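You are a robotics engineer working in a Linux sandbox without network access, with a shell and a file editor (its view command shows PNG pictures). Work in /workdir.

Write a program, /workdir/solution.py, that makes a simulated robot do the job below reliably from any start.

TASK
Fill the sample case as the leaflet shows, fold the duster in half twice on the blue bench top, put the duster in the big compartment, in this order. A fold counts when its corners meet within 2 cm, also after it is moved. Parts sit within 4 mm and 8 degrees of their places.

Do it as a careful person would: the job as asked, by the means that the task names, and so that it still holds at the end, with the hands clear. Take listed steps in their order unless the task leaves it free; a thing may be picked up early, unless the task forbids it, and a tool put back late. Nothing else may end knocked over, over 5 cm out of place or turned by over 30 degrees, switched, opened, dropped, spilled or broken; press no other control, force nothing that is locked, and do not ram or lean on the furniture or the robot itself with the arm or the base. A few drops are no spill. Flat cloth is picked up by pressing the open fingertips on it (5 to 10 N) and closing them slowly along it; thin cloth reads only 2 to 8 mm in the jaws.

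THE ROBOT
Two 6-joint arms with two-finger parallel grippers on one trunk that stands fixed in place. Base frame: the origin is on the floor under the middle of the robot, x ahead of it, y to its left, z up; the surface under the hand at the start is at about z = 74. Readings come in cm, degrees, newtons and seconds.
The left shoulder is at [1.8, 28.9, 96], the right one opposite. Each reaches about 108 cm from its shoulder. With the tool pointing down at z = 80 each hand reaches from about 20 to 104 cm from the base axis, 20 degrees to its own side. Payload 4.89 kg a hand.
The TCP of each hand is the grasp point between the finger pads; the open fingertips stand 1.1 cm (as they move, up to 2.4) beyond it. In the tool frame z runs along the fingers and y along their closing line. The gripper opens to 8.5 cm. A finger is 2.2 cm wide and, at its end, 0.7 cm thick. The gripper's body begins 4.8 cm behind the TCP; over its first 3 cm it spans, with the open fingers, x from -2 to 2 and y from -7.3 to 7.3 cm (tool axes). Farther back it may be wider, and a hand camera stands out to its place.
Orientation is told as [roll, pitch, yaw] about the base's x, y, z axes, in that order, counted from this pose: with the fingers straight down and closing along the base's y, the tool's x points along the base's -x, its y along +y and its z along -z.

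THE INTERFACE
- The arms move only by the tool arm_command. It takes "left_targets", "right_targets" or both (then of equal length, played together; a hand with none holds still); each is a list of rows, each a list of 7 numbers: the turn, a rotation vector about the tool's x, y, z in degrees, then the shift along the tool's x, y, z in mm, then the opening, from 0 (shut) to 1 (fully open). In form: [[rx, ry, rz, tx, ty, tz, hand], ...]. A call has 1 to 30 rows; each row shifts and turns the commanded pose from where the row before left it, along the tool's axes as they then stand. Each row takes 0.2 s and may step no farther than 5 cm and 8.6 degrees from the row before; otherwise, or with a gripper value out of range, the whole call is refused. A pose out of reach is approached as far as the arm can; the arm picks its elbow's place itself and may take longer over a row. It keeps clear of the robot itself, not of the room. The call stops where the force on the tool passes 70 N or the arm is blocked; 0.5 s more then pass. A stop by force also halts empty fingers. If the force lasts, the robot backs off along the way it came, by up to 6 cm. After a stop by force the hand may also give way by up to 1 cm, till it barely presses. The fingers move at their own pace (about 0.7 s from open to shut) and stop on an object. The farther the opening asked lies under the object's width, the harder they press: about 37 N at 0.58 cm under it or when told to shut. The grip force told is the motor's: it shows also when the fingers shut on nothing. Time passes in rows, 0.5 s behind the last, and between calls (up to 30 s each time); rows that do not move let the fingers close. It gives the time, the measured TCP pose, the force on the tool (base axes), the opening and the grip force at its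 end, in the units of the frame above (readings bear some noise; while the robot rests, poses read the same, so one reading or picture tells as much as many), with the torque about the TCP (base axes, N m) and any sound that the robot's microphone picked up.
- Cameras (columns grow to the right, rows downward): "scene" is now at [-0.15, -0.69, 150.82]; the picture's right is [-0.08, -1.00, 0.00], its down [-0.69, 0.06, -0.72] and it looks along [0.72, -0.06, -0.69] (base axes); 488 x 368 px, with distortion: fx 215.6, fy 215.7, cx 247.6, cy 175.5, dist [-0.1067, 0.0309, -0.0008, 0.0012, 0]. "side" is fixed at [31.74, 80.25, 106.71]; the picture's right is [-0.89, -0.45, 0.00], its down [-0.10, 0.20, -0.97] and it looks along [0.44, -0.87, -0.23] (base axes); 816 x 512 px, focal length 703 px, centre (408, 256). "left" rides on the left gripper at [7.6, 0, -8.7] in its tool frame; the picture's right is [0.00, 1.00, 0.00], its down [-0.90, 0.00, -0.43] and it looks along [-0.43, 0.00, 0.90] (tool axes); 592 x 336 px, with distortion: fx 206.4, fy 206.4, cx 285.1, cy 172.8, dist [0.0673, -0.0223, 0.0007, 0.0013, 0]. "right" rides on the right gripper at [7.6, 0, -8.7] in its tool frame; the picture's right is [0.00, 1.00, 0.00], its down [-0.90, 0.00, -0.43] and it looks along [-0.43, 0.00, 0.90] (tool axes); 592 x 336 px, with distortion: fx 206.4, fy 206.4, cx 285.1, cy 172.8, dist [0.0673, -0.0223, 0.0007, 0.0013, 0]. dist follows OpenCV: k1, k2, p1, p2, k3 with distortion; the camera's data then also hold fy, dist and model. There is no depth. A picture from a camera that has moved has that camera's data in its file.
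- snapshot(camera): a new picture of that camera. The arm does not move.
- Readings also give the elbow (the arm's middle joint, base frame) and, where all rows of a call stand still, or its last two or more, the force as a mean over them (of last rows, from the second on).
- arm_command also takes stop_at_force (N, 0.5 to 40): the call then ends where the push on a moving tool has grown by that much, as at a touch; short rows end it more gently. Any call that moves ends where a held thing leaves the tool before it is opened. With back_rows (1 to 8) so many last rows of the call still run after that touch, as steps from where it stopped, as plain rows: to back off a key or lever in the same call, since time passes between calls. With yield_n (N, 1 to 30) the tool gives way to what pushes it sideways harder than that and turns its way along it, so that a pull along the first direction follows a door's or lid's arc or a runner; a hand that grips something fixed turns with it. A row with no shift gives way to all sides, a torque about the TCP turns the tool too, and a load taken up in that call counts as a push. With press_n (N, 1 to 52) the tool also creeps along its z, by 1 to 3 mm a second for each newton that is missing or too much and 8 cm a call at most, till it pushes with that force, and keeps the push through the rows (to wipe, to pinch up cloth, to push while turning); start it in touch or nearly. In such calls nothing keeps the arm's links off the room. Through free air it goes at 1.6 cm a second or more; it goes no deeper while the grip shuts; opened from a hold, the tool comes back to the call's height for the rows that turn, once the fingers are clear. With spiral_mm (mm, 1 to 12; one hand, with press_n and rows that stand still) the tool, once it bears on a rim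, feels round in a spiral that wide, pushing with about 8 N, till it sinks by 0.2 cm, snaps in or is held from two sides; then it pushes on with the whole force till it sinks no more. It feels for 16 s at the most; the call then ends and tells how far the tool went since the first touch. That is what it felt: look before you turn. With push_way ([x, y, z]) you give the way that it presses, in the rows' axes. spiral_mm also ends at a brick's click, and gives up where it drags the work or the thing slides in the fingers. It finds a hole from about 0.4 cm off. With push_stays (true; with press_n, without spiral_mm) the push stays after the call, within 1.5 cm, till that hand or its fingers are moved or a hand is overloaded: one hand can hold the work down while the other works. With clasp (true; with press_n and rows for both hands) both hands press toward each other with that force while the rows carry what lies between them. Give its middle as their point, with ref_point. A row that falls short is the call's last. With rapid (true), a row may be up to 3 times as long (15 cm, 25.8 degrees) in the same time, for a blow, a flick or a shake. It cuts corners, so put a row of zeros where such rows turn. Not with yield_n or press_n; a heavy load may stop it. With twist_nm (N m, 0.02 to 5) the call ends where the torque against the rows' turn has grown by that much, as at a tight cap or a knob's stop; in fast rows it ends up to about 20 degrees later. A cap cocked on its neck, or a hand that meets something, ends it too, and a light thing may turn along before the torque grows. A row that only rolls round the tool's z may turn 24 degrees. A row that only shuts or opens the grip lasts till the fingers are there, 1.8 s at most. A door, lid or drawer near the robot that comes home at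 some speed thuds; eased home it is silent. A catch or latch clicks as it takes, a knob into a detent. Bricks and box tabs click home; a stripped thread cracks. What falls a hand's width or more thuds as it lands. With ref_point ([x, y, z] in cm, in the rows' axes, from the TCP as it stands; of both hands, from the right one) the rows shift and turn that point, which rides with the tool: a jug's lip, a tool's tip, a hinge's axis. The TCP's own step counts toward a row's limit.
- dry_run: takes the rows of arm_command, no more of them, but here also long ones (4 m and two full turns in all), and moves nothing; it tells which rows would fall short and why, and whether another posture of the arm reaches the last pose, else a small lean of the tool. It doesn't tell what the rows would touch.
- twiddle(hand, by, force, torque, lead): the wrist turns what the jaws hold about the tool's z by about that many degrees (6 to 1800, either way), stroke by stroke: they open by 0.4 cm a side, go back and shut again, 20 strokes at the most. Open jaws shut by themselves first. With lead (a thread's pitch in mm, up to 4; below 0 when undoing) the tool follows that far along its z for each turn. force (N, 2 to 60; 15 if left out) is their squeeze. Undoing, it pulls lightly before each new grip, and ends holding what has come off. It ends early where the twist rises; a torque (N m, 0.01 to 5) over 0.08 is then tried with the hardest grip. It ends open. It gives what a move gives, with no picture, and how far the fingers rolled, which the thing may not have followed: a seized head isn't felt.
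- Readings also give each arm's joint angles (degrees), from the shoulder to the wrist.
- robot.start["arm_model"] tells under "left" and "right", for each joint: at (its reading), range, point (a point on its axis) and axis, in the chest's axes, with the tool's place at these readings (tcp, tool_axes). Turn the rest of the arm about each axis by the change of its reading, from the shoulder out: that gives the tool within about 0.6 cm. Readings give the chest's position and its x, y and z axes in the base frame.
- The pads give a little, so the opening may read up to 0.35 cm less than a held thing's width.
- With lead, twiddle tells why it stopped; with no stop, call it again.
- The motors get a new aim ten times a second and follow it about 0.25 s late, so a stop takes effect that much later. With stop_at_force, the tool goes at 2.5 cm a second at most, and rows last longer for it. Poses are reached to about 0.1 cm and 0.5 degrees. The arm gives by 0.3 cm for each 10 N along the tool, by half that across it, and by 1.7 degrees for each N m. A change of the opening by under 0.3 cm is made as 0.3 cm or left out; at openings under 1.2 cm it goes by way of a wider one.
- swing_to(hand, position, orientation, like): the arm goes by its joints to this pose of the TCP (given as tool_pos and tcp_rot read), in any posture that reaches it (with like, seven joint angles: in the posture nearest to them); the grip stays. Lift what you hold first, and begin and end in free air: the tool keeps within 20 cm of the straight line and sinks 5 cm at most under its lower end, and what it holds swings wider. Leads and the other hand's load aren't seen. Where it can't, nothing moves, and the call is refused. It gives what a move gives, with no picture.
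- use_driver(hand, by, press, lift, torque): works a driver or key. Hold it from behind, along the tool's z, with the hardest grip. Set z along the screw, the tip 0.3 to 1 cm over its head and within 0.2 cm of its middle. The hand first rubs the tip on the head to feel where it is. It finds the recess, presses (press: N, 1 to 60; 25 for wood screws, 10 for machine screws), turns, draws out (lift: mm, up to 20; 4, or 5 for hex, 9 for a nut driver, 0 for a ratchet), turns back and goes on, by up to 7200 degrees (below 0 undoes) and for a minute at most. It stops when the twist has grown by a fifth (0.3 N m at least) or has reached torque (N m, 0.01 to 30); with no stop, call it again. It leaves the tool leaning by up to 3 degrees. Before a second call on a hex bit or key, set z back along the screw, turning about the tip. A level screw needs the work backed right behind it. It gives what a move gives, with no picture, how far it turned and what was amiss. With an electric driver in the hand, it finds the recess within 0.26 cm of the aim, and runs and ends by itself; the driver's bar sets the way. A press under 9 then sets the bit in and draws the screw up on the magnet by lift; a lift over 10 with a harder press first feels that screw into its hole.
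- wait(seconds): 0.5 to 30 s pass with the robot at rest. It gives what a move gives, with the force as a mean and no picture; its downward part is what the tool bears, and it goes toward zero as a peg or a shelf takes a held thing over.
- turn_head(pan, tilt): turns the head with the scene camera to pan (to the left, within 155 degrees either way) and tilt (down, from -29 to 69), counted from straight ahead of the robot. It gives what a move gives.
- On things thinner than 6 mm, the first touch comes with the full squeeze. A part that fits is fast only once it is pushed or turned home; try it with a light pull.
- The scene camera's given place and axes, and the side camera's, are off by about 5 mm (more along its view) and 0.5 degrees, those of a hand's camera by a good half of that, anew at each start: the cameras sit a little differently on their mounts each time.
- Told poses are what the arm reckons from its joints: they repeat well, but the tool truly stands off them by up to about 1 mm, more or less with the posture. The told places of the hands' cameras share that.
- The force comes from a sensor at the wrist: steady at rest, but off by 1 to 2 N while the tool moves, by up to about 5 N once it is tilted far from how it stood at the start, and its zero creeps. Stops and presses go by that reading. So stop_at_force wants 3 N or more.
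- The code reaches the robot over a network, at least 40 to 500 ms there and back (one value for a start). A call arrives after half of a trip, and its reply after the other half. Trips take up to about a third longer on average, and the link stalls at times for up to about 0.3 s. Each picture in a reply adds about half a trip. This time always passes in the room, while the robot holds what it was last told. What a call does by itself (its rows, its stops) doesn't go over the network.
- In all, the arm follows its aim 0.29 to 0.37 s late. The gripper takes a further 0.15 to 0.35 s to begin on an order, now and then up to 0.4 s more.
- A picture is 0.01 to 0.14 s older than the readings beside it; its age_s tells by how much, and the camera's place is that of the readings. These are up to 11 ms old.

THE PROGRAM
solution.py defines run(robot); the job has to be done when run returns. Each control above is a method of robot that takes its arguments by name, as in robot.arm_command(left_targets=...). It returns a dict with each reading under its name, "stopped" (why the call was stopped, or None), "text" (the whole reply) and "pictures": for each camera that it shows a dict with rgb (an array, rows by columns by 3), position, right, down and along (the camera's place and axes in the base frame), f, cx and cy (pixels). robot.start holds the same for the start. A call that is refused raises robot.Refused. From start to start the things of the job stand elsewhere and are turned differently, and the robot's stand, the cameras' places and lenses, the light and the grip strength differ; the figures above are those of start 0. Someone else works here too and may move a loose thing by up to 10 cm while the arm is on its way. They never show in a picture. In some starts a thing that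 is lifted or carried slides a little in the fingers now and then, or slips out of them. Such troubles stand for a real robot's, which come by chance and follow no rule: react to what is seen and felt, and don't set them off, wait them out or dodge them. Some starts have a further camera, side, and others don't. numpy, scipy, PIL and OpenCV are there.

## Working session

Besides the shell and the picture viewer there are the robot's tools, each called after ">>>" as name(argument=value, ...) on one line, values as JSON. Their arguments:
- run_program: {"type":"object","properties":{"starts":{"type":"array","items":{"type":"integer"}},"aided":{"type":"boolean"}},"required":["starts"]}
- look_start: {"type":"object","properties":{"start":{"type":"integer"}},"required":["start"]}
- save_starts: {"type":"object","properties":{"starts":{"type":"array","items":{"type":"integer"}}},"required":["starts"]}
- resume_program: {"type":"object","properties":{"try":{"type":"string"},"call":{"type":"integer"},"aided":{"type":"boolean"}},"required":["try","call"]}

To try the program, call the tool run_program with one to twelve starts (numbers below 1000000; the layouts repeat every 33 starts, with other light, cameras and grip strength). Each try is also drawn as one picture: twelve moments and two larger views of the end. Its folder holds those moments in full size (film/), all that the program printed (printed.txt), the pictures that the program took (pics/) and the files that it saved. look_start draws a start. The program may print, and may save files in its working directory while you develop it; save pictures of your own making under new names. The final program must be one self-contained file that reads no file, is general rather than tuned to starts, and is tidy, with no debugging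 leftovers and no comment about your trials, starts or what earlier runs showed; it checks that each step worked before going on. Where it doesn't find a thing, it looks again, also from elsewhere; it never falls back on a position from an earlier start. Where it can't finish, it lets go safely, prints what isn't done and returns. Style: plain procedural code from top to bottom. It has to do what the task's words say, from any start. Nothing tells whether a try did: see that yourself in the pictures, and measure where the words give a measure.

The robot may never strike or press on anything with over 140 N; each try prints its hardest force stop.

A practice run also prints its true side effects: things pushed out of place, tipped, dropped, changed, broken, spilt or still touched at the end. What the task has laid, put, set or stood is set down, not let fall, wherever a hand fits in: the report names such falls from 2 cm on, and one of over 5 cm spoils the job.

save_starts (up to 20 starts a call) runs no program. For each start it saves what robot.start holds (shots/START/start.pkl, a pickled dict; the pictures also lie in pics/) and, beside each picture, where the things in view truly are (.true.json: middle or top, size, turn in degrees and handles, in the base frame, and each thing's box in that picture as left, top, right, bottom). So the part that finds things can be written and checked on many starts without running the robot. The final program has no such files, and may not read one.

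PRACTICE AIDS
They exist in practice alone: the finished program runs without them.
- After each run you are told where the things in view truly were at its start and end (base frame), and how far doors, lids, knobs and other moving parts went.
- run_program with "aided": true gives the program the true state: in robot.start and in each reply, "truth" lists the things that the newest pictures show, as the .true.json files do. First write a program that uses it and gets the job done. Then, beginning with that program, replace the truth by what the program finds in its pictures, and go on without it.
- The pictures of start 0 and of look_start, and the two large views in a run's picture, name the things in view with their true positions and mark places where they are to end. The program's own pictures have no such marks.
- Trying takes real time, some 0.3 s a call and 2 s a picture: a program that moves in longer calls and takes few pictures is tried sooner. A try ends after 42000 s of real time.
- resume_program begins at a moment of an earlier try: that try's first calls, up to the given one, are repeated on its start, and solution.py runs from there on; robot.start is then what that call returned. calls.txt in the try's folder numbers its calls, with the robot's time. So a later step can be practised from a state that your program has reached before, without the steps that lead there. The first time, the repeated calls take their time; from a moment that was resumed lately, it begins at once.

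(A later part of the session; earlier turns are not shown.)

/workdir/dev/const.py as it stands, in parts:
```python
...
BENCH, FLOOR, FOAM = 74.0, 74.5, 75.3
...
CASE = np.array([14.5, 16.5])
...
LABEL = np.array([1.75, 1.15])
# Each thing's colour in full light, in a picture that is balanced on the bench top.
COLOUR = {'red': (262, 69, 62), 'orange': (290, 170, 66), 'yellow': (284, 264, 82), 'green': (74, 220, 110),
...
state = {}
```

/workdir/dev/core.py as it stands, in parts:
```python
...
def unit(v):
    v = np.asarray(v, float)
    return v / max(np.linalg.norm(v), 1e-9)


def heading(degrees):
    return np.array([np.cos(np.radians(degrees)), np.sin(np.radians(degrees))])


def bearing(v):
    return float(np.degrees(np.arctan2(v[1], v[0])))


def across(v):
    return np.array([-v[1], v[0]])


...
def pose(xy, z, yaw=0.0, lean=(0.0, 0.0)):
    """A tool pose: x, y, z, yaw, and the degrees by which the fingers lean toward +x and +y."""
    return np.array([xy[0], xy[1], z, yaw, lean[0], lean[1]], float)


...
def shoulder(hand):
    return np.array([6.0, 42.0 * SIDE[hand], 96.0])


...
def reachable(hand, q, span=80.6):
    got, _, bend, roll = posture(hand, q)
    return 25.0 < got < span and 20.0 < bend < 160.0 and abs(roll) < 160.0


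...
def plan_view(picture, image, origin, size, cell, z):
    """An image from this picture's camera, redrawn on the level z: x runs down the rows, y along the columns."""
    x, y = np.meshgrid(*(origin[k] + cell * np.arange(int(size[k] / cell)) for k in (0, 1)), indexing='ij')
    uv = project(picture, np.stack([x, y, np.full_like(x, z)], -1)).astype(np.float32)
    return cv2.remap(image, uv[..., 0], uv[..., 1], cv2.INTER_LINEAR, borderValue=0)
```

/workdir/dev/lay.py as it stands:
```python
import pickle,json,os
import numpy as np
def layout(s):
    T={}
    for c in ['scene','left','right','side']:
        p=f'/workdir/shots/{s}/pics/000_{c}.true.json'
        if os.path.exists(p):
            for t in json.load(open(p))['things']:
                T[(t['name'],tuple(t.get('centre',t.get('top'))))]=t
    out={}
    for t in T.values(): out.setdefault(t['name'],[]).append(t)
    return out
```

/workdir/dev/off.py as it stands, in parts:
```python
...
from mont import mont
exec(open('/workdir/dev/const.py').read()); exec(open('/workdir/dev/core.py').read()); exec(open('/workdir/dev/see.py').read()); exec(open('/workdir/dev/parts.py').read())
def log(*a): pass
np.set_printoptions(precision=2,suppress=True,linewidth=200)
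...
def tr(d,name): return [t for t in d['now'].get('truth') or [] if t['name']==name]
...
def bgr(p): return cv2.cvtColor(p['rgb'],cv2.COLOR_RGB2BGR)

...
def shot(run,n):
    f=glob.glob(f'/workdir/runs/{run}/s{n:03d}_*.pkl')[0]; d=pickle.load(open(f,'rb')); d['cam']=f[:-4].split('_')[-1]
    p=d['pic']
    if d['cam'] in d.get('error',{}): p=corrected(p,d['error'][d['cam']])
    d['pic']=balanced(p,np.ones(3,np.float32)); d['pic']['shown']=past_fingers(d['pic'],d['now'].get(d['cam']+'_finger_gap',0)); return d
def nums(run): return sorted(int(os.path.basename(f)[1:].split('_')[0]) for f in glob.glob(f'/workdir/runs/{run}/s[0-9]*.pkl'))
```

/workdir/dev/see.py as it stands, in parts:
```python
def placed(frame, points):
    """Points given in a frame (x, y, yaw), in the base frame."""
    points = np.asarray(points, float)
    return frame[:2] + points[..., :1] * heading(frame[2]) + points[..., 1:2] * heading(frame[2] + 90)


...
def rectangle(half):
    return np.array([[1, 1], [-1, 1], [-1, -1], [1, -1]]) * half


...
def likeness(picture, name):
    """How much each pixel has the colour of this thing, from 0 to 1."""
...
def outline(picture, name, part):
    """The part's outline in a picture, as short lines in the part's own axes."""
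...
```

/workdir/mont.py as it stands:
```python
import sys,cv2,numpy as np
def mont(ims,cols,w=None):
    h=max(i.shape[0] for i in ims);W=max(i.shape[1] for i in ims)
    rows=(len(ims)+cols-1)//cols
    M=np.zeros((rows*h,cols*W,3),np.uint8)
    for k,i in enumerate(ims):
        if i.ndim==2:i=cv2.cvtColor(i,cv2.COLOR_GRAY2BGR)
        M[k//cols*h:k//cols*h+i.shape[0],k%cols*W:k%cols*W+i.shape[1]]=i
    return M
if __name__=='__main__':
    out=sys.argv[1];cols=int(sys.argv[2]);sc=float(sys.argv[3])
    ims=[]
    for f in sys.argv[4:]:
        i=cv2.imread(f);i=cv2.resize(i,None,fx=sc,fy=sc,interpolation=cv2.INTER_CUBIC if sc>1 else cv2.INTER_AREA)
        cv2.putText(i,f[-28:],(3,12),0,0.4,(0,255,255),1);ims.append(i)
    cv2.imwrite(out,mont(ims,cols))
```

```bash
cd /workdir; cat > tmp/a.py <<'E'
exec(open('/workdir/dev/off.py').read())
exec(open('/workdir/dev/lay.py').read())
for s in range(33):
    L=layout(s); c=[t for t in L['sample case'] if t['centre'][0]>60][0]; case=np.array([*c['centre'][:2],c['yaw']]); P=placed(case,rectangle(CASE))
    b=L['blue bench top'][0]; d=L['duster'][0]
    ys=[t['centre'][1] for n in('neon sample','remote','battery pack') for t in L[n]]
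    print(s,'x0',b['top'][0]-38,'by',b['top'][1],'case',case,'L %.0f R %.0f'%(P[:,1].max(),-P[:,1].min()),'duster',d['centre'][:2],'parts y %.0f..%.0f'%(min(ys),max(ys)))
for y in (10,15,20,25,30,40):
    out=[]
    for z in (76.5,85,95,105):
        r=[]
        for mx in (0,20,30,45,60):
            best=0
            for x in np.arange(50,115,1.):
                o=unit(np.array([x,y])-shoulder('right')[:2])
                if reachable('right',pose((x,y),z,0,o*mx)): best=x
            r.append(int(best))
        out.append(r)
    print(y,out)
E
python3 tmp/a.py
```

```text
0 x0 56.0 by 10.0 case [ 81.7   0.9 165. ] L 21 R 19 duster [82.5, 32.8] parts y -42..-22
1 x0 56.0 by 10.0 case [ 77.6   3.5 176. ] L 21 R 14 duster [82.9, 30.2] parts y -39..-20
2 x0 61.0 by 0.0 case [87.3 -7.3 86. ] L 8 R 23 duster [81.3, 24.0] parts y -56..-29
3 x0 56.0 by 20.0 case [ 83.3  12.6 -93. ] L 28 R 3 duster [77.5, 35.8] parts y -40..-6
4 x0 56.0 by 10.0 case [79.9  1.5 82. ] L 18 R 15 duster [77.2, 32.3] parts y -43..-20
5 x0 56.0 by 10.0 case [ 78.    2.9 -86. ] L 19 R 13 duster [83.7, 26.8] parts y -48..-18
6 x0 56.0 by 10.0 case [ 79.7   0.2 -98. ] L 17 R 16 duster [84.2, 28.3] parts y -44..-20
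7 x0 56.0 by 0.0 case [ 80.   -8.9 107. ] L 10 R 28 duster [81.5, 26.0] parts y -56..-33
8 x0 56.0 by 5.0 case [79.2 -2.4  7. ] L 16 R 21 duster [79.2, 26.8] parts y -50..-26
9 x0 56.0 by 5.0 case [ 82.2   0.7 -91. ] L 15 R 14 duster [82.9, 25.2] parts y -50..-20
10 x0 61.0 by 0.0 case [ 86.1  -5.6 -87. ] L 10 R 21 duster [87.9, 20.2] parts y -56..-27
11 x0 56.0 by 15.0 case [ 76.8   5.5 -90. ] L 20 R 9 duster [77.9, 31.1] parts y -39..-14
12 x0 56.0 by 10.0 case [81.   3.4 -5. ] L 21 R 14 duster [86.8, 34.9] parts y -45..-19
13 x0 56.0 by 10.0 case [ 83.1   4.8 -89. ] L 20 R 10 duster [82.2, 26.4] parts y -47..-15
14 x0 56.0 by 20.0 case [ 79.6  16.  -91. ] L 31 R -1 duster [82.9, 40.2] parts y -34..-4
15 x0 56.0 by 10.0 case [79.5  2.5  4. ] L 20 R 15 duster [80.0, 35.2] parts y -47..-19
16 x0 56.0 by -10.0 case [ 82.3 -21.3  87. ] L -6 R 37 duster [79.3, 15.8] parts y -62..-41
17 x0 61.0 by 10.0 case [82.2 -0.5 93. ] L 15 R 16 duster [88.6, 32.0] parts y -46..-19
18 x0 56.0 by 5.0 case [ 80.9  -7.4 -93. ] L 8 R 23 duster [81.7, 28.1] parts y -46..-28
19 x0 56.0 by 10.0 case [ 79.8   4.3 -88. ] L 19 R 11 duster [82.9, 30.2] parts y -46..-18
20 x0 56.0 by -20.0 case [ 80.4 -29.  -89. ] L -14 R 44 duster [76.4, 4.1] parts y -76..-47
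21 x0 56.0 by 15.0 case [  78.7    8.3 -100. ] L 25 R 9 duster [87.2, 33.9] parts y -44..-15
22 x0 56.0 by 15.0 case [  77.4    7.6 -174. ] L 26 R 10 duster [86.1, 39.0] parts y -43..-16
23 x0 56.0 by 30.0 case [82.  22.6  2. ] L 40 R -6 duster [78.8, 54.8] parts y -27..2
24 x0 61.0 by 10.0 case [ 87.    3.2 -98. ] L 20 R 13 duster [87.1, 34.7] parts y -46..-19
25 x0 61.0 by 5.0 case [ 81.  -5. 175.] L 13 R 23 duster [91.8, 30.0] parts y -55..-17
26 x0 61.0 by 15.0 case [ 82.    8.4 -92. ] L 23 R 7 duster [88.3, 32.0] parts y -39..-10
27 x0 61.0 by 20.0 case [ 84.   11.2 -84. ] L 27 R 5 duster [87.2, 42.3] parts y -37..-9
28 x0 56.0 by 20.0 case [ 80.6   9.9 -89. ] L 25 R 5 duster [80.9, 44.0] parts y -39..-13
29 x0 56.0 by 10.0 case [ 79.3   3.1 -93. ] L 18 R 12 duster [84.6, 37.3] parts y -45..-18
30 x0 56.0 by 10.0 case [77.   1.8 -2. ] L 19 R 15 duster [86.1, 32.0] parts y -45..-11
31 x0 56.0 by 20.0 case [ 80.8  11.  163. ] L 31 R 9 duster [83.4, 44.2] parts y -37..-12
32 x0 56.0 by 10.0 case [ 82.7   3.9 -96. ] L 20 R 12 duster [84.6, 28.8] parts y -47..-20
10 [[81, 90, 94, 97, 98], [80, 90, 94, 98, 99], [77, 88, 92, 97, 100], [72, 84, 89, 95, 99]]
15 [[77, 87, 90, 94, 95], [76, 86, 90, 95, 96], [73, 84, 89, 94, 97], [68, 80, 86, 92, 96]]
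20 [[73, 83, 87, 91, 92], [71, 82, 87, 91, 93], [68, 80, 85, 91, 93], [63, 76, 82, 88, 92]]
25 [[68, 79, 83, 87, 88], [66, 78, 83, 87, 89], [63, 76, 81, 87, 90], [57, 72, 78, 84, 89]]
30 [[62, 74, 78, 82, 83], [60, 73, 78, 83, 85], [56, 71, 76, 82, 85], [50, 66, 73, 80, 84]]
40 [[0, 61, 67, 72, 73], [0, 61, 67, 72, 75], [0, 58, 64, 72, 75], [0, 52, 60, 69, 74]]
```

```bash
cd /workdir; cat > dev/clsee.py <<'E'


# ---------------------------------------------------------------- seeing the duster
# A corner is a dict: its tip, the directions of its two edges, how far each runs straight, and its angle.

def bench_front(picture):
    """The x of the bench top's front edge."""
    bright = likeness(picture, 'bench') * (picture['light'] > 110)
    bare = plan_view(picture, bright, (45, picture['position'][1] - 35), (30, 70), 0.25, BENCH) > 0.5
    return 45 + 0.25 * np.argmax(bare.mean(1) > 0.35)


def cloth_outline(picture, z=BENCH + 0.2):
    """The duster's outline as it would lie on the level z, as points STRIDE apart with the cloth on their left, or None."""
    cell, origin = 0.12, np.array([45.0, picture['position'][1] - 50])
    colours = picture['colours']
    yellow = plan_view(picture, colours[..., :2].min(-1) - colours[..., 2], origin, (70, 100), cell, z)
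    contours = cv2.findContours(np.uint8(cv2.GaussianBlur(yellow, (0, 0), 1) > 30), cv2.RETR_EXTERNAL, cv2.CHAIN_APPROX_NONE)[0]
    outlines = [origin + cell * contour[:, 0, ::-1] for contour in contours if cv2.contourArea(contour) * cell ** 2 > 50]
    outlines = [points for points in outlines if state['front'] - 3 < points[:, 0].mean() < 108]
    if not outlines:
        return None
    points = max(outlines, key=lambda points: cv2.contourArea(np.float32(points)))
    points = points[::int(np.sign(cv2.contourArea(np.float32(points), True)))]
    points = np.mean([np.roll(points, k, 0) for k in (-1, 0, 1)], 0)
    run = np.cumsum(np.linalg.norm(points - np.roll(points, 1, 0), axis=1))
    return np.stack([np.interp(np.arange(run[0], run[-1], STRIDE), run, points[:, k]) for k in (0, 1)], 1)


def straight_run(points):
    """The line that these points begin with: a point on it, its direction, and how long they keep to it."""
    count = 8
    while count < len(points) and abs((points[3:count] - points[3]) @ across(unit(points[count] - points[3]))).max() < 0.45:
        count += 1
    first = points[3:min(count, 28)]
    return first.mean(0), unit(first[len(first) // 2:].mean(0) - first[:len(first) // 2].mean(0)), count * STRIDE


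def cloth_corners(outline):
    ahead, behind = (np.roll(outline, k, 0) - outline for k in (-10, 10))
    angles = np.degrees(np.arctan2(ahead[:, 0] * behind[:, 1] - ahead[:, 1] * behind[:, 0], (ahead * behind).sum(1))) % 360
    corners = []
    for k in np.flatnonzero((angles < 135) & (angles <= np.min([np.roll(angles, k) for k in range(-6, 7)], 0))):
        around = np.roll(outline, -k, 0)
        (a, u, m), (b, v, n) = straight_run(around[:200]), straight_run(around[:-200:-1])
        tip = a + u * ((b - a) @ across(v)) / (u @ across(v) + 1e-9)
        tip = outline[k] + unit(tip - outline[k]) * min(np.linalg.norm(tip - outline[k]), 0.5)
        corners.append({'index': k, 'tip': tip, 'edges': (u, v), 'runs': (m, n), 'angle': (bearing(v) - bearing(u)) % 360,
                        'inward': bearing(u + v)})
    return corners


def squareness(corner):
    """How much a corner of the outline looks like one of the duster's own corners lying flat, up to 1."""
    return min(min(corner['runs']) / 6, 1) - max(abs(corner['angle'] - 90) - 8, 0) / 45


def clean_edges(outline):
    """The pairs of corners between which one of the duster's edges lies free."""
    corners = [corner for corner in cloth_corners(outline) if squareness(corner) > 0.4]
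    pairs = []
    for a, b in zip(corners, corners[1:] + corners[:1]):
        between = np.roll(outline, -a['index'], 0)[:(b['index'] - a['index']) % len(outline) + 1] - a['tip']
        chord = b['tip'] - a['tip']
        if abs(np.linalg.norm(chord) - DUSTER) < 2.5 and abs(between @ across(unit(chord))).max() < 2.5:
            pairs.append((a, b))
    return pairs


def boxed(outline):
    """The outline's bounding rectangle: its frame, with x along its length, its sides, and the share that is cloth."""
    middle, sides, angle = cv2.minAreaRect(np.float32(outline))
    frame = np.array([*middle, angle + 90 * (sides[1] > sides[0])])
    return frame, np.sort(sides)[::-1], cv2.contourArea(np.float32(outline)) / np.prod(sides)
E
cat >> dev/const.py <<'E'
E
python3 - <<'E'
s=open('/workdir/dev/const.py').read()
s=s.replace("# Each thing's colour","""# The duster's side, the spacing of its outline's points, and how much of it a pinch gathers.
DUSTER = 30.0
STRIDE = 0.2
BITE = 3.6
# Each thing's colour""")
open('/workdir/dev/const.py','w').write(s)
s=open('/workdir/dev/off.py').read()
s=s.replace("def log(*a)","exec(open('/workdir/dev/clsee.py').read())\ndef log(*a)")
s+='''
def draw_cloth(d,size=48,cell=0.16,label='',centre=None,z=74.2):
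    t=(tr(d,'duster') or [None])[0]; state.setdefault('front',56); ol=cloth_outline(d['pic'])
    c=centre if centre is not None else (ol.max(0)+ol.min(0))/2 if ol is not None else np.array(t['centre'][:2])
    o=c-size/2; im=plan_view(d['pic'],bgr(d['pic']),o,(size+.001,size+.001),cell,z); P=lambda p:tuple(int(v) for v in ((np.array(p[:2])-o)[::-1]/cell))
    if ol is not None:
        for k in cloth_corners(ol):
            col=(0,120,0) if squareness(k)>0.4 else (90,90,90)
            for e,r in zip(k['edges'],k['runs']): cv2.line(im,P(k['tip']),P(k['tip']+e*min(r,4)),col,1)
            cv2.putText(im,'%d/%.1f'%(k['angle'],squareness(k)),P(k['tip']-heading(k['inward'])*2+(0,-2)),0,0.33,(255,255,255),1)
        for a,b in clean_edges(ol): cv2.line(im,P(a['tip']),P(b['tip']),(255,0,255),1)
    if t:
        for k,p in enumerate(t['own_corners']):
            cv2.circle(im,P(p),3,(0,0,255),1); cv2.putText(im,f'{k}',P(np.array(p[:2])+0.8),0,0.35,(0,0,255),1)
    cv2.putText(im,f"{label} {t and t['lies_open']}",(3,12),0,0.4,(255,255,255),1)
    return im
'''
open('/workdir/dev/off.py','w').write(s)
E
cat > tmp/a.py <<'E'
exec(open('/workdir/dev/off.py').read())
exec(open('/workdir/dev/lay.py').read())
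ims=[]
for r in ('006_start16','006_start18','006_start20'):
    for n in nums(r):
        d=shot(r,n)
        if d['cam']=='scene' or d['now'][d['cam']+'_grip_force']>5: continue
        ims.append(draw_cloth(d,label=f'{r} {n}'))
for r in sorted(glob.glob('runs/007*')):
    r=os.path.basename(r); ims.append(draw_cloth(shot(r,nums(r)[0]),label=r))
cv2.imwrite('tmp/a.png',mont(ims,5))
for r in sorted(glob.glob('runs/00[89]*')):
    r=os.path.basename(r); d=shot(r,nums(r)[0]); print(bench_front(d['pic']),layout(int(r.split('start')[1]))['blue bench top'][0]['top'][0]-38,end='; ')
E
python3 tmp/a.py
```

```text
63.0 56.0; 63.0 56.0; 62.75 56.0; 63.0 61.0; 63.75 61.0; 63.0 56.0; 63.25 56.0; 62.75 56.0; 63.0 56.0; 62.75 56.0; 62.75 56.0; 63.0 56.0; 58.0 56.0; 62.5 61.0; 57.75 56.0; 62.75 61.0; 63.0 61.0; 62.75 61.0; 57.75 56.0; 58.0 56.0; 
```

View /workdir/tmp/a.png

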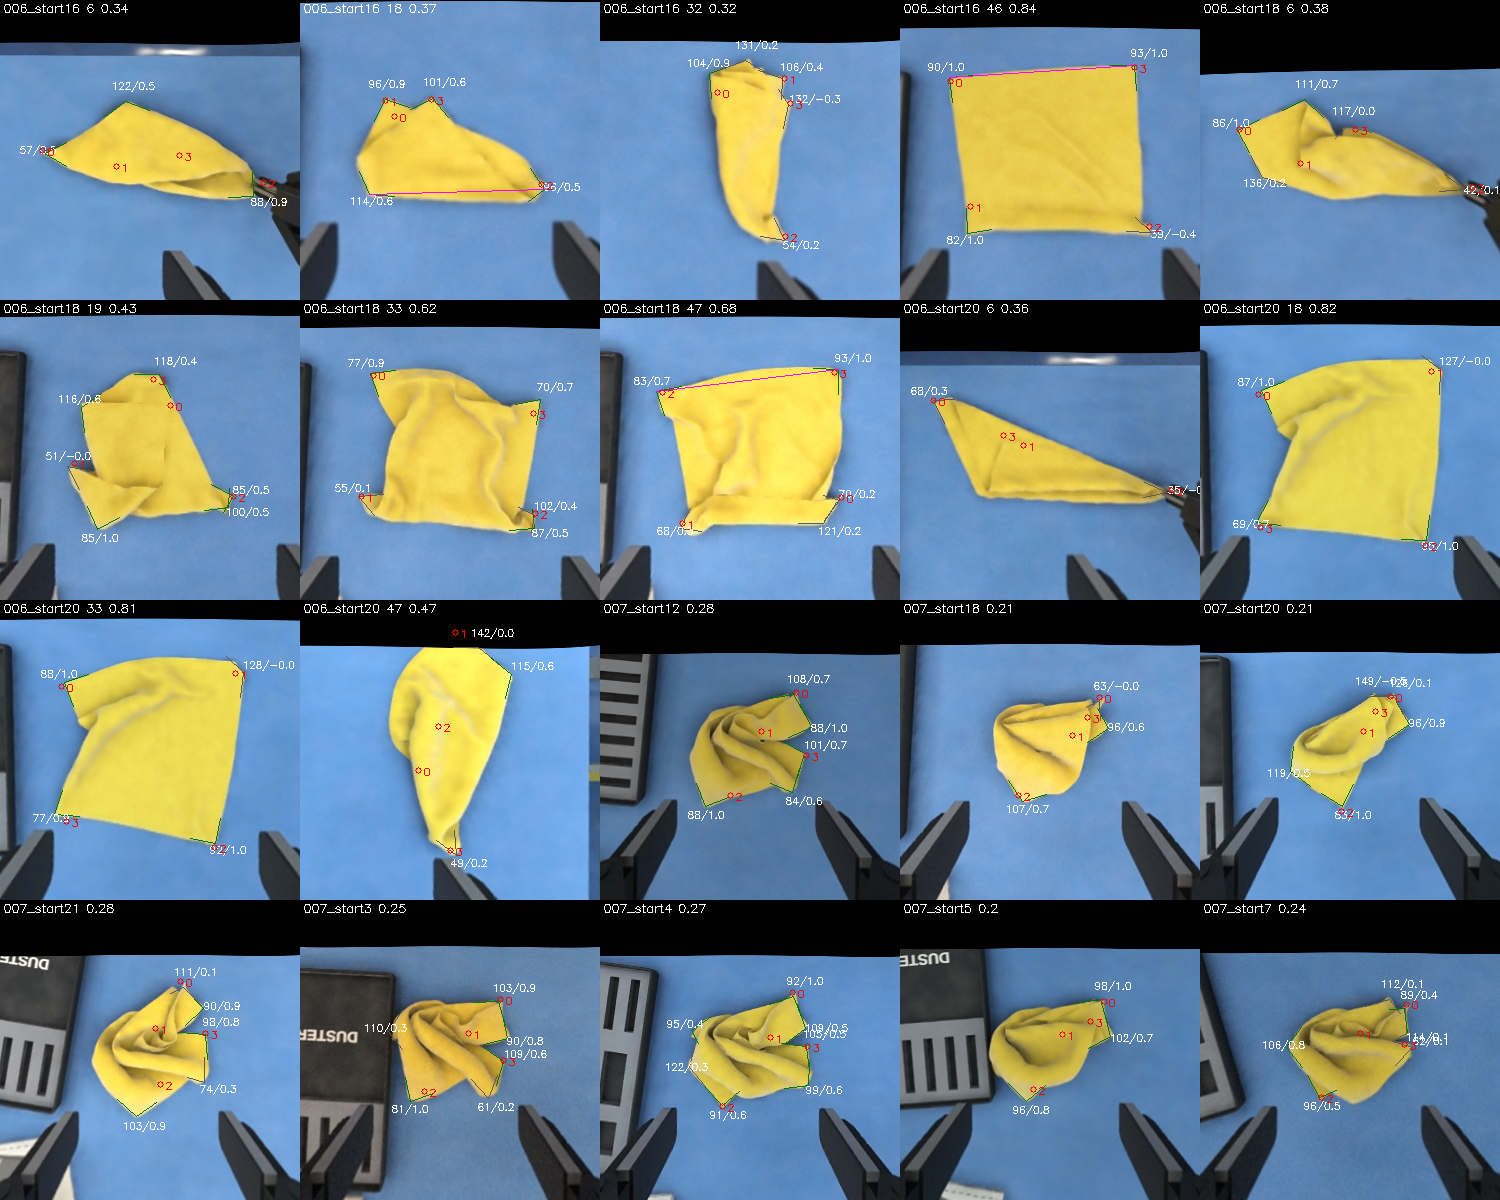

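```bash
cd /workdir; ls; ls dev runs; cat b.sh; cat dev/const.py dev/core.py
```

```text
__pycache__
b.sh
dev
mont.py
pics
runs
shots
solution.py
start0
summ.py
tmp
vw.py
dev:
base0.py
cl0.py
clsee.py
const.py
core.py
dbg.py
e1.py
e2.py
e3.py
e4.py
e5.py
lay.py
m1.py
off.py
p1.py
parts.py
see.py
t1.py
t10.py
t11.py
t12.py
t13.py
t2.py
t3.py
t4.py
t5.py
t6.py
t7.py
t8.py
t9.py
t_kin.py

runs:
003_start0
004_start0
004_start1
004_start3
004_start4
005_start1
005_start12
005_start13
005_start4
005_start5
005_start9
006_start16
006_start18
006_start20
006_start7
007_start12
007_start18
007_start20
007_start21
007_start3
007_start4
007_start5
007_start7
008_start0
008_start1
008_start16
008_start17
008_start2
008_start20
008_start22
008_start4
008_start5
008_start6
008_start7
008_start8
009_start15
009_start17
009_start22
009_start24
009_start25
009_start26
009_start3
009_start7
#!/bin/bash
cd /workdir; cat dev/const.py dev/core.py dev/see.py dev/parts.py $(for f in "${@:1:$#-1}"; do echo dev/$f.py; done) dev/dbg.py dev/${@: -1}.py > solution.py; python3 -m py_compile solution.py && date
import cv2
import numpy as np
from scipy.spatial.transform import Rotation

# Lengths are in cm and angles in degrees, all in the base frame.
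HANDS = ('left', 'right')
SIDE = {'left': 1.0, 'right': -1.0}
OTHER = {'left': 'right', 'right': 'left'}
DOWN = np.diag([-1.0, 1.0, -1.0])
JAWS = 8.5
CAMERA = np.array([7.6, 0.0, -8.7])

# The heights of the bench top, of the pockets' floor and of the foam.
BENCH, FLOOR, FOAM = 74.0, 74.5, 75.3
# The heights of a held part's underside on its way and over its pocket.
CARRY, HOVER = 78.5, 77.4
# The parts in the leaflet's order: their width, length and height, and the middle of their pockets in the case's frame.
STICKS = ('red', 'orange', 'yellow', 'green', 'blue', 'purple', 'pink', 'white')
PARTS = STICKS + ('battery pack', 'remote')
SIZE = {**{name: (1.2, 8.0, 1.5) for name in STICKS}, 'battery pack': (3.0, 5.0, 2.2), 'remote': (3.4, 8.0, 1.7)}
PLACE = {**{name: (3.272 * (k - 3.5), 10.4) for k, name in enumerate(STICKS)},
         'battery pack': (9.93, -10.35), 'remote': (9.93, -1.12), 'duster': (-4.0, -6.0)}
PLAY = 0.15
DOME = 0.25
ON_ITS_SIDE = 1.32
DIP = 9.0
# Half sizes of the case, of its big compartment and of the battery's label.
CASE = np.array([14.5, 16.5])
COMPARTMENT = np.array([9.78, 9.8])
LABEL = np.array([1.75, 1.15])
# The duster's side, the spacing of its outline's points, and how much of it a pinch gathers.
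DUSTER = 30.0
STRIDE = 0.2
BITE = 3.6
# Each thing's colour in full light, in a picture that is balanced on the bench top.
COLOUR = {'red': (262, 69, 62), 'orange': (290, 170, 66), 'yellow': (284, 264, 82), 'green': (74, 220, 110),
          'blue': (69, 152, 275), 'purple': (183, 102, 252), 'pink': (292, 194, 254), 'white': (283, 285, 287),
          'bench': (100, 147, 200)}

state = {}


# ---------------------------------------------------------------- geometry

def unit(v):
    v = np.asarray(v, float)
    return v / max(np.linalg.norm(v), 1e-9)


def heading(degrees):
    return np.array([np.cos(np.radians(degrees)), np.sin(np.radians(degrees))])


def bearing(v):
    return float(np.degrees(np.arctan2(v[1], v[0])))


def across(v):
    return np.array([-v[1], v[0]])


def wrap(angle, period=360.0):
    return (angle + period / 2) % period - period / 2


def pose(xy, z, yaw=0.0, lean=(0.0, 0.0)):
    """A tool pose: x, y, z, yaw, and the degrees by which the fingers lean toward +x and +y."""
    return np.array([xy[0], xy[1], z, yaw, lean[0], lean[1]], float)


def axes(q):
    lean = Rotation.from_rotvec([q[5], -q[4], 0.0], degrees=True)
    return (lean * Rotation.from_euler('z', q[3], degrees=True)).as_matrix() @ DOWN


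def shoulder(hand):
    return np.array([6.0, 42.0 * SIDE[hand], 96.0])


def posture(hand, q):
    """The arm's span from shoulder to wrist, the bearing of its plane, and its last two joint angles."""
    R = axes(q)
    wrist = q[:3] - 24.2 * R[:, 2] - shoulder(hand)
    offset = -13.4 * SIDE[hand]
    plane = bearing(wrist) - np.degrees(np.arcsin(np.clip(offset / np.hypot(*wrist[:2]), -1, 1)))
    normal = np.append(across(heading(plane)), 0.0)
    link = unit(np.cross(R[:, 2], normal))
    span = np.linalg.norm(wrist - 10.0 * link - offset * normal)
    bend = np.degrees(np.arccos(np.clip(R[:, 2] @ normal, -1, 1)))
    roll = np.degrees(np.arctan2(R[:, 1] @ link, -R[:, 0] @ link))
    return span, plane, bend, roll


def reachable(hand, q, span=80.6):
    got, _, bend, roll = posture(hand, q)
    return 25.0 < got < span and 20.0 < bend < 160.0 and abs(roll) < 160.0


def unwound(hand, q):
    """The same pose with its yaw counted so that the wrist gets there without meeting its stop."""
    q = q.copy()
    _, plane, _, roll = posture(hand, q)
    q[3] = plane - roll + wrap(q[3] - plane + roll)
    return q


# ---------------------------------------------------------------- moving

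def call(name, **arguments):
    reply = getattr(state['robot'], name)(**arguments)
    state['now'] = {**state['now'], **reply}
    return reply


def where(hand):
    now = state['now']
    R = Rotation.from_euler('xyz', now[hand + '_tcp_rot'], degrees=True).as_matrix() @ DOWN
    lean = unit(R[:2, 2]) * np.degrees(np.arccos(np.clip(-R[2, 2], -1, 1)))
    upright = axes(pose((0, 0), 0, 0, lean)) @ DOWN
    yaw = bearing(-(upright.T @ R)[:, 0])
    position = now[hand + '_tool_pos']
    return unwound(hand, pose(position[:2], position[2], yaw, lean))


def gap(hand):
    return state['now'][hand + '_finger_gap']


def row(a, b, opening):
    Ra = axes(a)
    turn = Rotation.from_matrix(Ra.T @ axes(b)).as_rotvec(degrees=True)
    return [float(v) for v in (*turn, *(Ra.T @ (b[:3] - a[:3]) * 10), np.clip(opening / JAWS, 0, 1))]


def move(paths, opening=None, step=4.8, **options):
    """Takes each hand of paths through its list of poses, the hands in step. Returns why it stopped, if it did."""
    if opening is not None:
        state['opening'].update({hand: opening for hand in paths})
    last = {hand: where(hand) for hand in paths}
    rows = {hand: [] for hand in paths}
    for goals in zip(*paths.values()):
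        goals = {hand: unwound(hand, q) for hand, q in zip(paths, goals)}
        count = 1
        for hand, q in goals.items():
            change = q - last[hand]
            turn = np.hypot(change[3], np.linalg.norm(change[4:])) + 0.25 * np.linalg.norm(change[4:])
            count = max(count, int(np.ceil(max(np.linalg.norm(change[:3]) / step, turn / 8.2))))
        for hand, q in goals.items():
            way = np.linspace(last[hand], q, count + 1)
            rows[hand] += [row(a, b, state['opening'][hand]) for a, b in zip(way, way[1:])]
        last = goals
    for first in range(0, len(next(iter(rows.values()))), 30):
        reply = call('arm_command', **{hand + '_targets': rows[hand][first:first + 30] for hand in rows}, **options)
        if reply['stopped']:
            return reply['stopped']
    return None


def go(hand, *path, **options):
    return move({hand: path}, **options)


def jaws(hands, *openings, **options):
    """Works the fingers through these openings while the hands stay."""
    for hand in hands:
        state['opening'][hand] = openings[-1]
    rows = [[0.0] * 6 + [float(np.clip(o / JAWS, 0, 1))] for o in openings]
    return call('arm_command', **{hand + '_targets': rows for hand in hands}, **options)['stopped']


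def shifted(q, dx=0.0, dy=0.0, dz=0.0):
    return q + [dx, dy, dz, 0, 0, 0]


def drawn_back(q, distance):
    return shifted(q, *(-distance * axes(q)[:, 2]))


def at_height(q, z):
    return pose(q, z, q[3], q[4:])


def leaning(hand, xy, z, yaw, least=0.0):
    """The pose at this place that leans outward just as far as the arm's reach asks."""
    outward = unit(np.asarray(xy[:2]) - shoulder(hand)[:2])
    for lean in np.arange(least, 56.0, 2.5):
        q = pose(xy, z, yaw, outward * lean)
        if reachable(hand, q):
            break
    return q


def finger_length(opening):
    """How far the fingertips stand beyond the TCP."""
    return np.sqrt(5.715 ** 2 - (opening / 2 - 0.6) ** 2) - 3.285


def tips_at(xy, z, yaw, opening, pitch=0.0, roll=0.0):
    """The pose with the fingertips' middle over xy and their lowest corner at z."""
    q = pose(xy, z, yaw, heading(yaw) * pitch + heading(yaw + 90) * roll)
    R = axes(q)
    q[:3] -= finger_length(opening) * R[:, 2]
    q[2] += 1.1 * abs(R[2, 0]) + (opening / 2 + 0.7) * abs(R[2, 1])
    return q


def viewing(hand, target, yaw, distance, aside=0.0):
    """A pose from which the hand's camera sees the target clear of the fingers, or None."""
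    for pitch in range(0, 46, 5):
        q = pose(target, target[2], yaw, heading(yaw) * pitch)
        q[:3] -= axes(q) @ (CAMERA + distance * unit([-0.18, 0, 1]) + [0, aside, 0])
        if reachable(hand, q) and q[2] > 82 and (q[:3] + axes(q) @ CAMERA)[0] < 100:
            return q
    return None


def travel(hand, *path, **options):
    """Takes an empty hand along a path, first up and clear of the things on the bench."""
    q = where(hand)
    return go(hand, *([at_height(q, 85)] if q[2] < 84 else []), *path, **options)


def park(hand):
    rest = pose((52, 57 * SIDE[hand]), 100)
    if np.linalg.norm(where(hand)[:3] - rest[:3]) > 1:
        travel(hand, at_height(where(hand), max(where(hand)[2], 90)), rest)


# ---------------------------------------------------------------- seeing

def project(picture, points):
    """Pixels of points in a picture; far outside it for points that the camera does not face."""
    rel = np.asarray(points, float) - picture['position']
    depth = rel @ picture['along']
    x, y = (rel @ picture[k] / np.maximum(depth, 1e-3) for k in ('right', 'down'))
    r2 = x * x + y * y
    k1, k2, p1, p2, k3 = picture.get('dist', (0, 0, 0, 0, 0))
    radial = 1 + r2 * (k1 + r2 * (k2 + r2 * k3))
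    u = (x * radial + 2 * p1 * x * y + p2 * (r2 + 2 * x * x)) * picture['f'] + picture['cx']
    v = (y * radial + 2 * p2 * x * y + p1 * (r2 + 2 * y * y)) * picture.get('fy', picture['f']) + picture['cy']
    return np.where(((depth > 0.5) & (r2 < 3.2))[..., None], np.stack([u, v], -1), -1e4)


def unproject(picture, pixels, z):
    """Where the rays through these pixels meet the level z."""
    K = np.array([[picture['f'], 0, picture['cx']], [0, picture.get('fy', picture['f']), picture['cy']], [0, 0, 1.0]])
    flat = cv2.undistortPointsIter(np.asarray(pixels, float).reshape(-1, 1, 2), K,
                                   np.asarray(picture.get('dist', np.zeros(5)), float), None, None,
                                   (cv2.TERM_CRITERIA_COUNT, 20, 0)).reshape(-1, 2)
    rays = flat[:, :1] * picture['right'] + flat[:, 1:] * picture['down'] + picture['along']
    return (picture['position'] + rays * ((z - picture['position'][2]) / np.minimum(rays[:, 2:], -1e-3)))[:, :2]


def plan_view(picture, image, origin, size, cell, z):
    """An image from this picture's camera, redrawn on the level z: x runs down the rows, y along the columns."""
    x, y = np.meshgrid(*(origin[k] + cell * np.arange(int(size[k] / cell)) for k in (0, 1)), indexing='ij')
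    uv = project(picture, np.stack([x, y, np.full_like(x, z)], -1)).astype(np.float32)
    return cv2.remap(image, uv[..., 0], uv[..., 1], cv2.INTER_LINEAR, borderValue=0)
```

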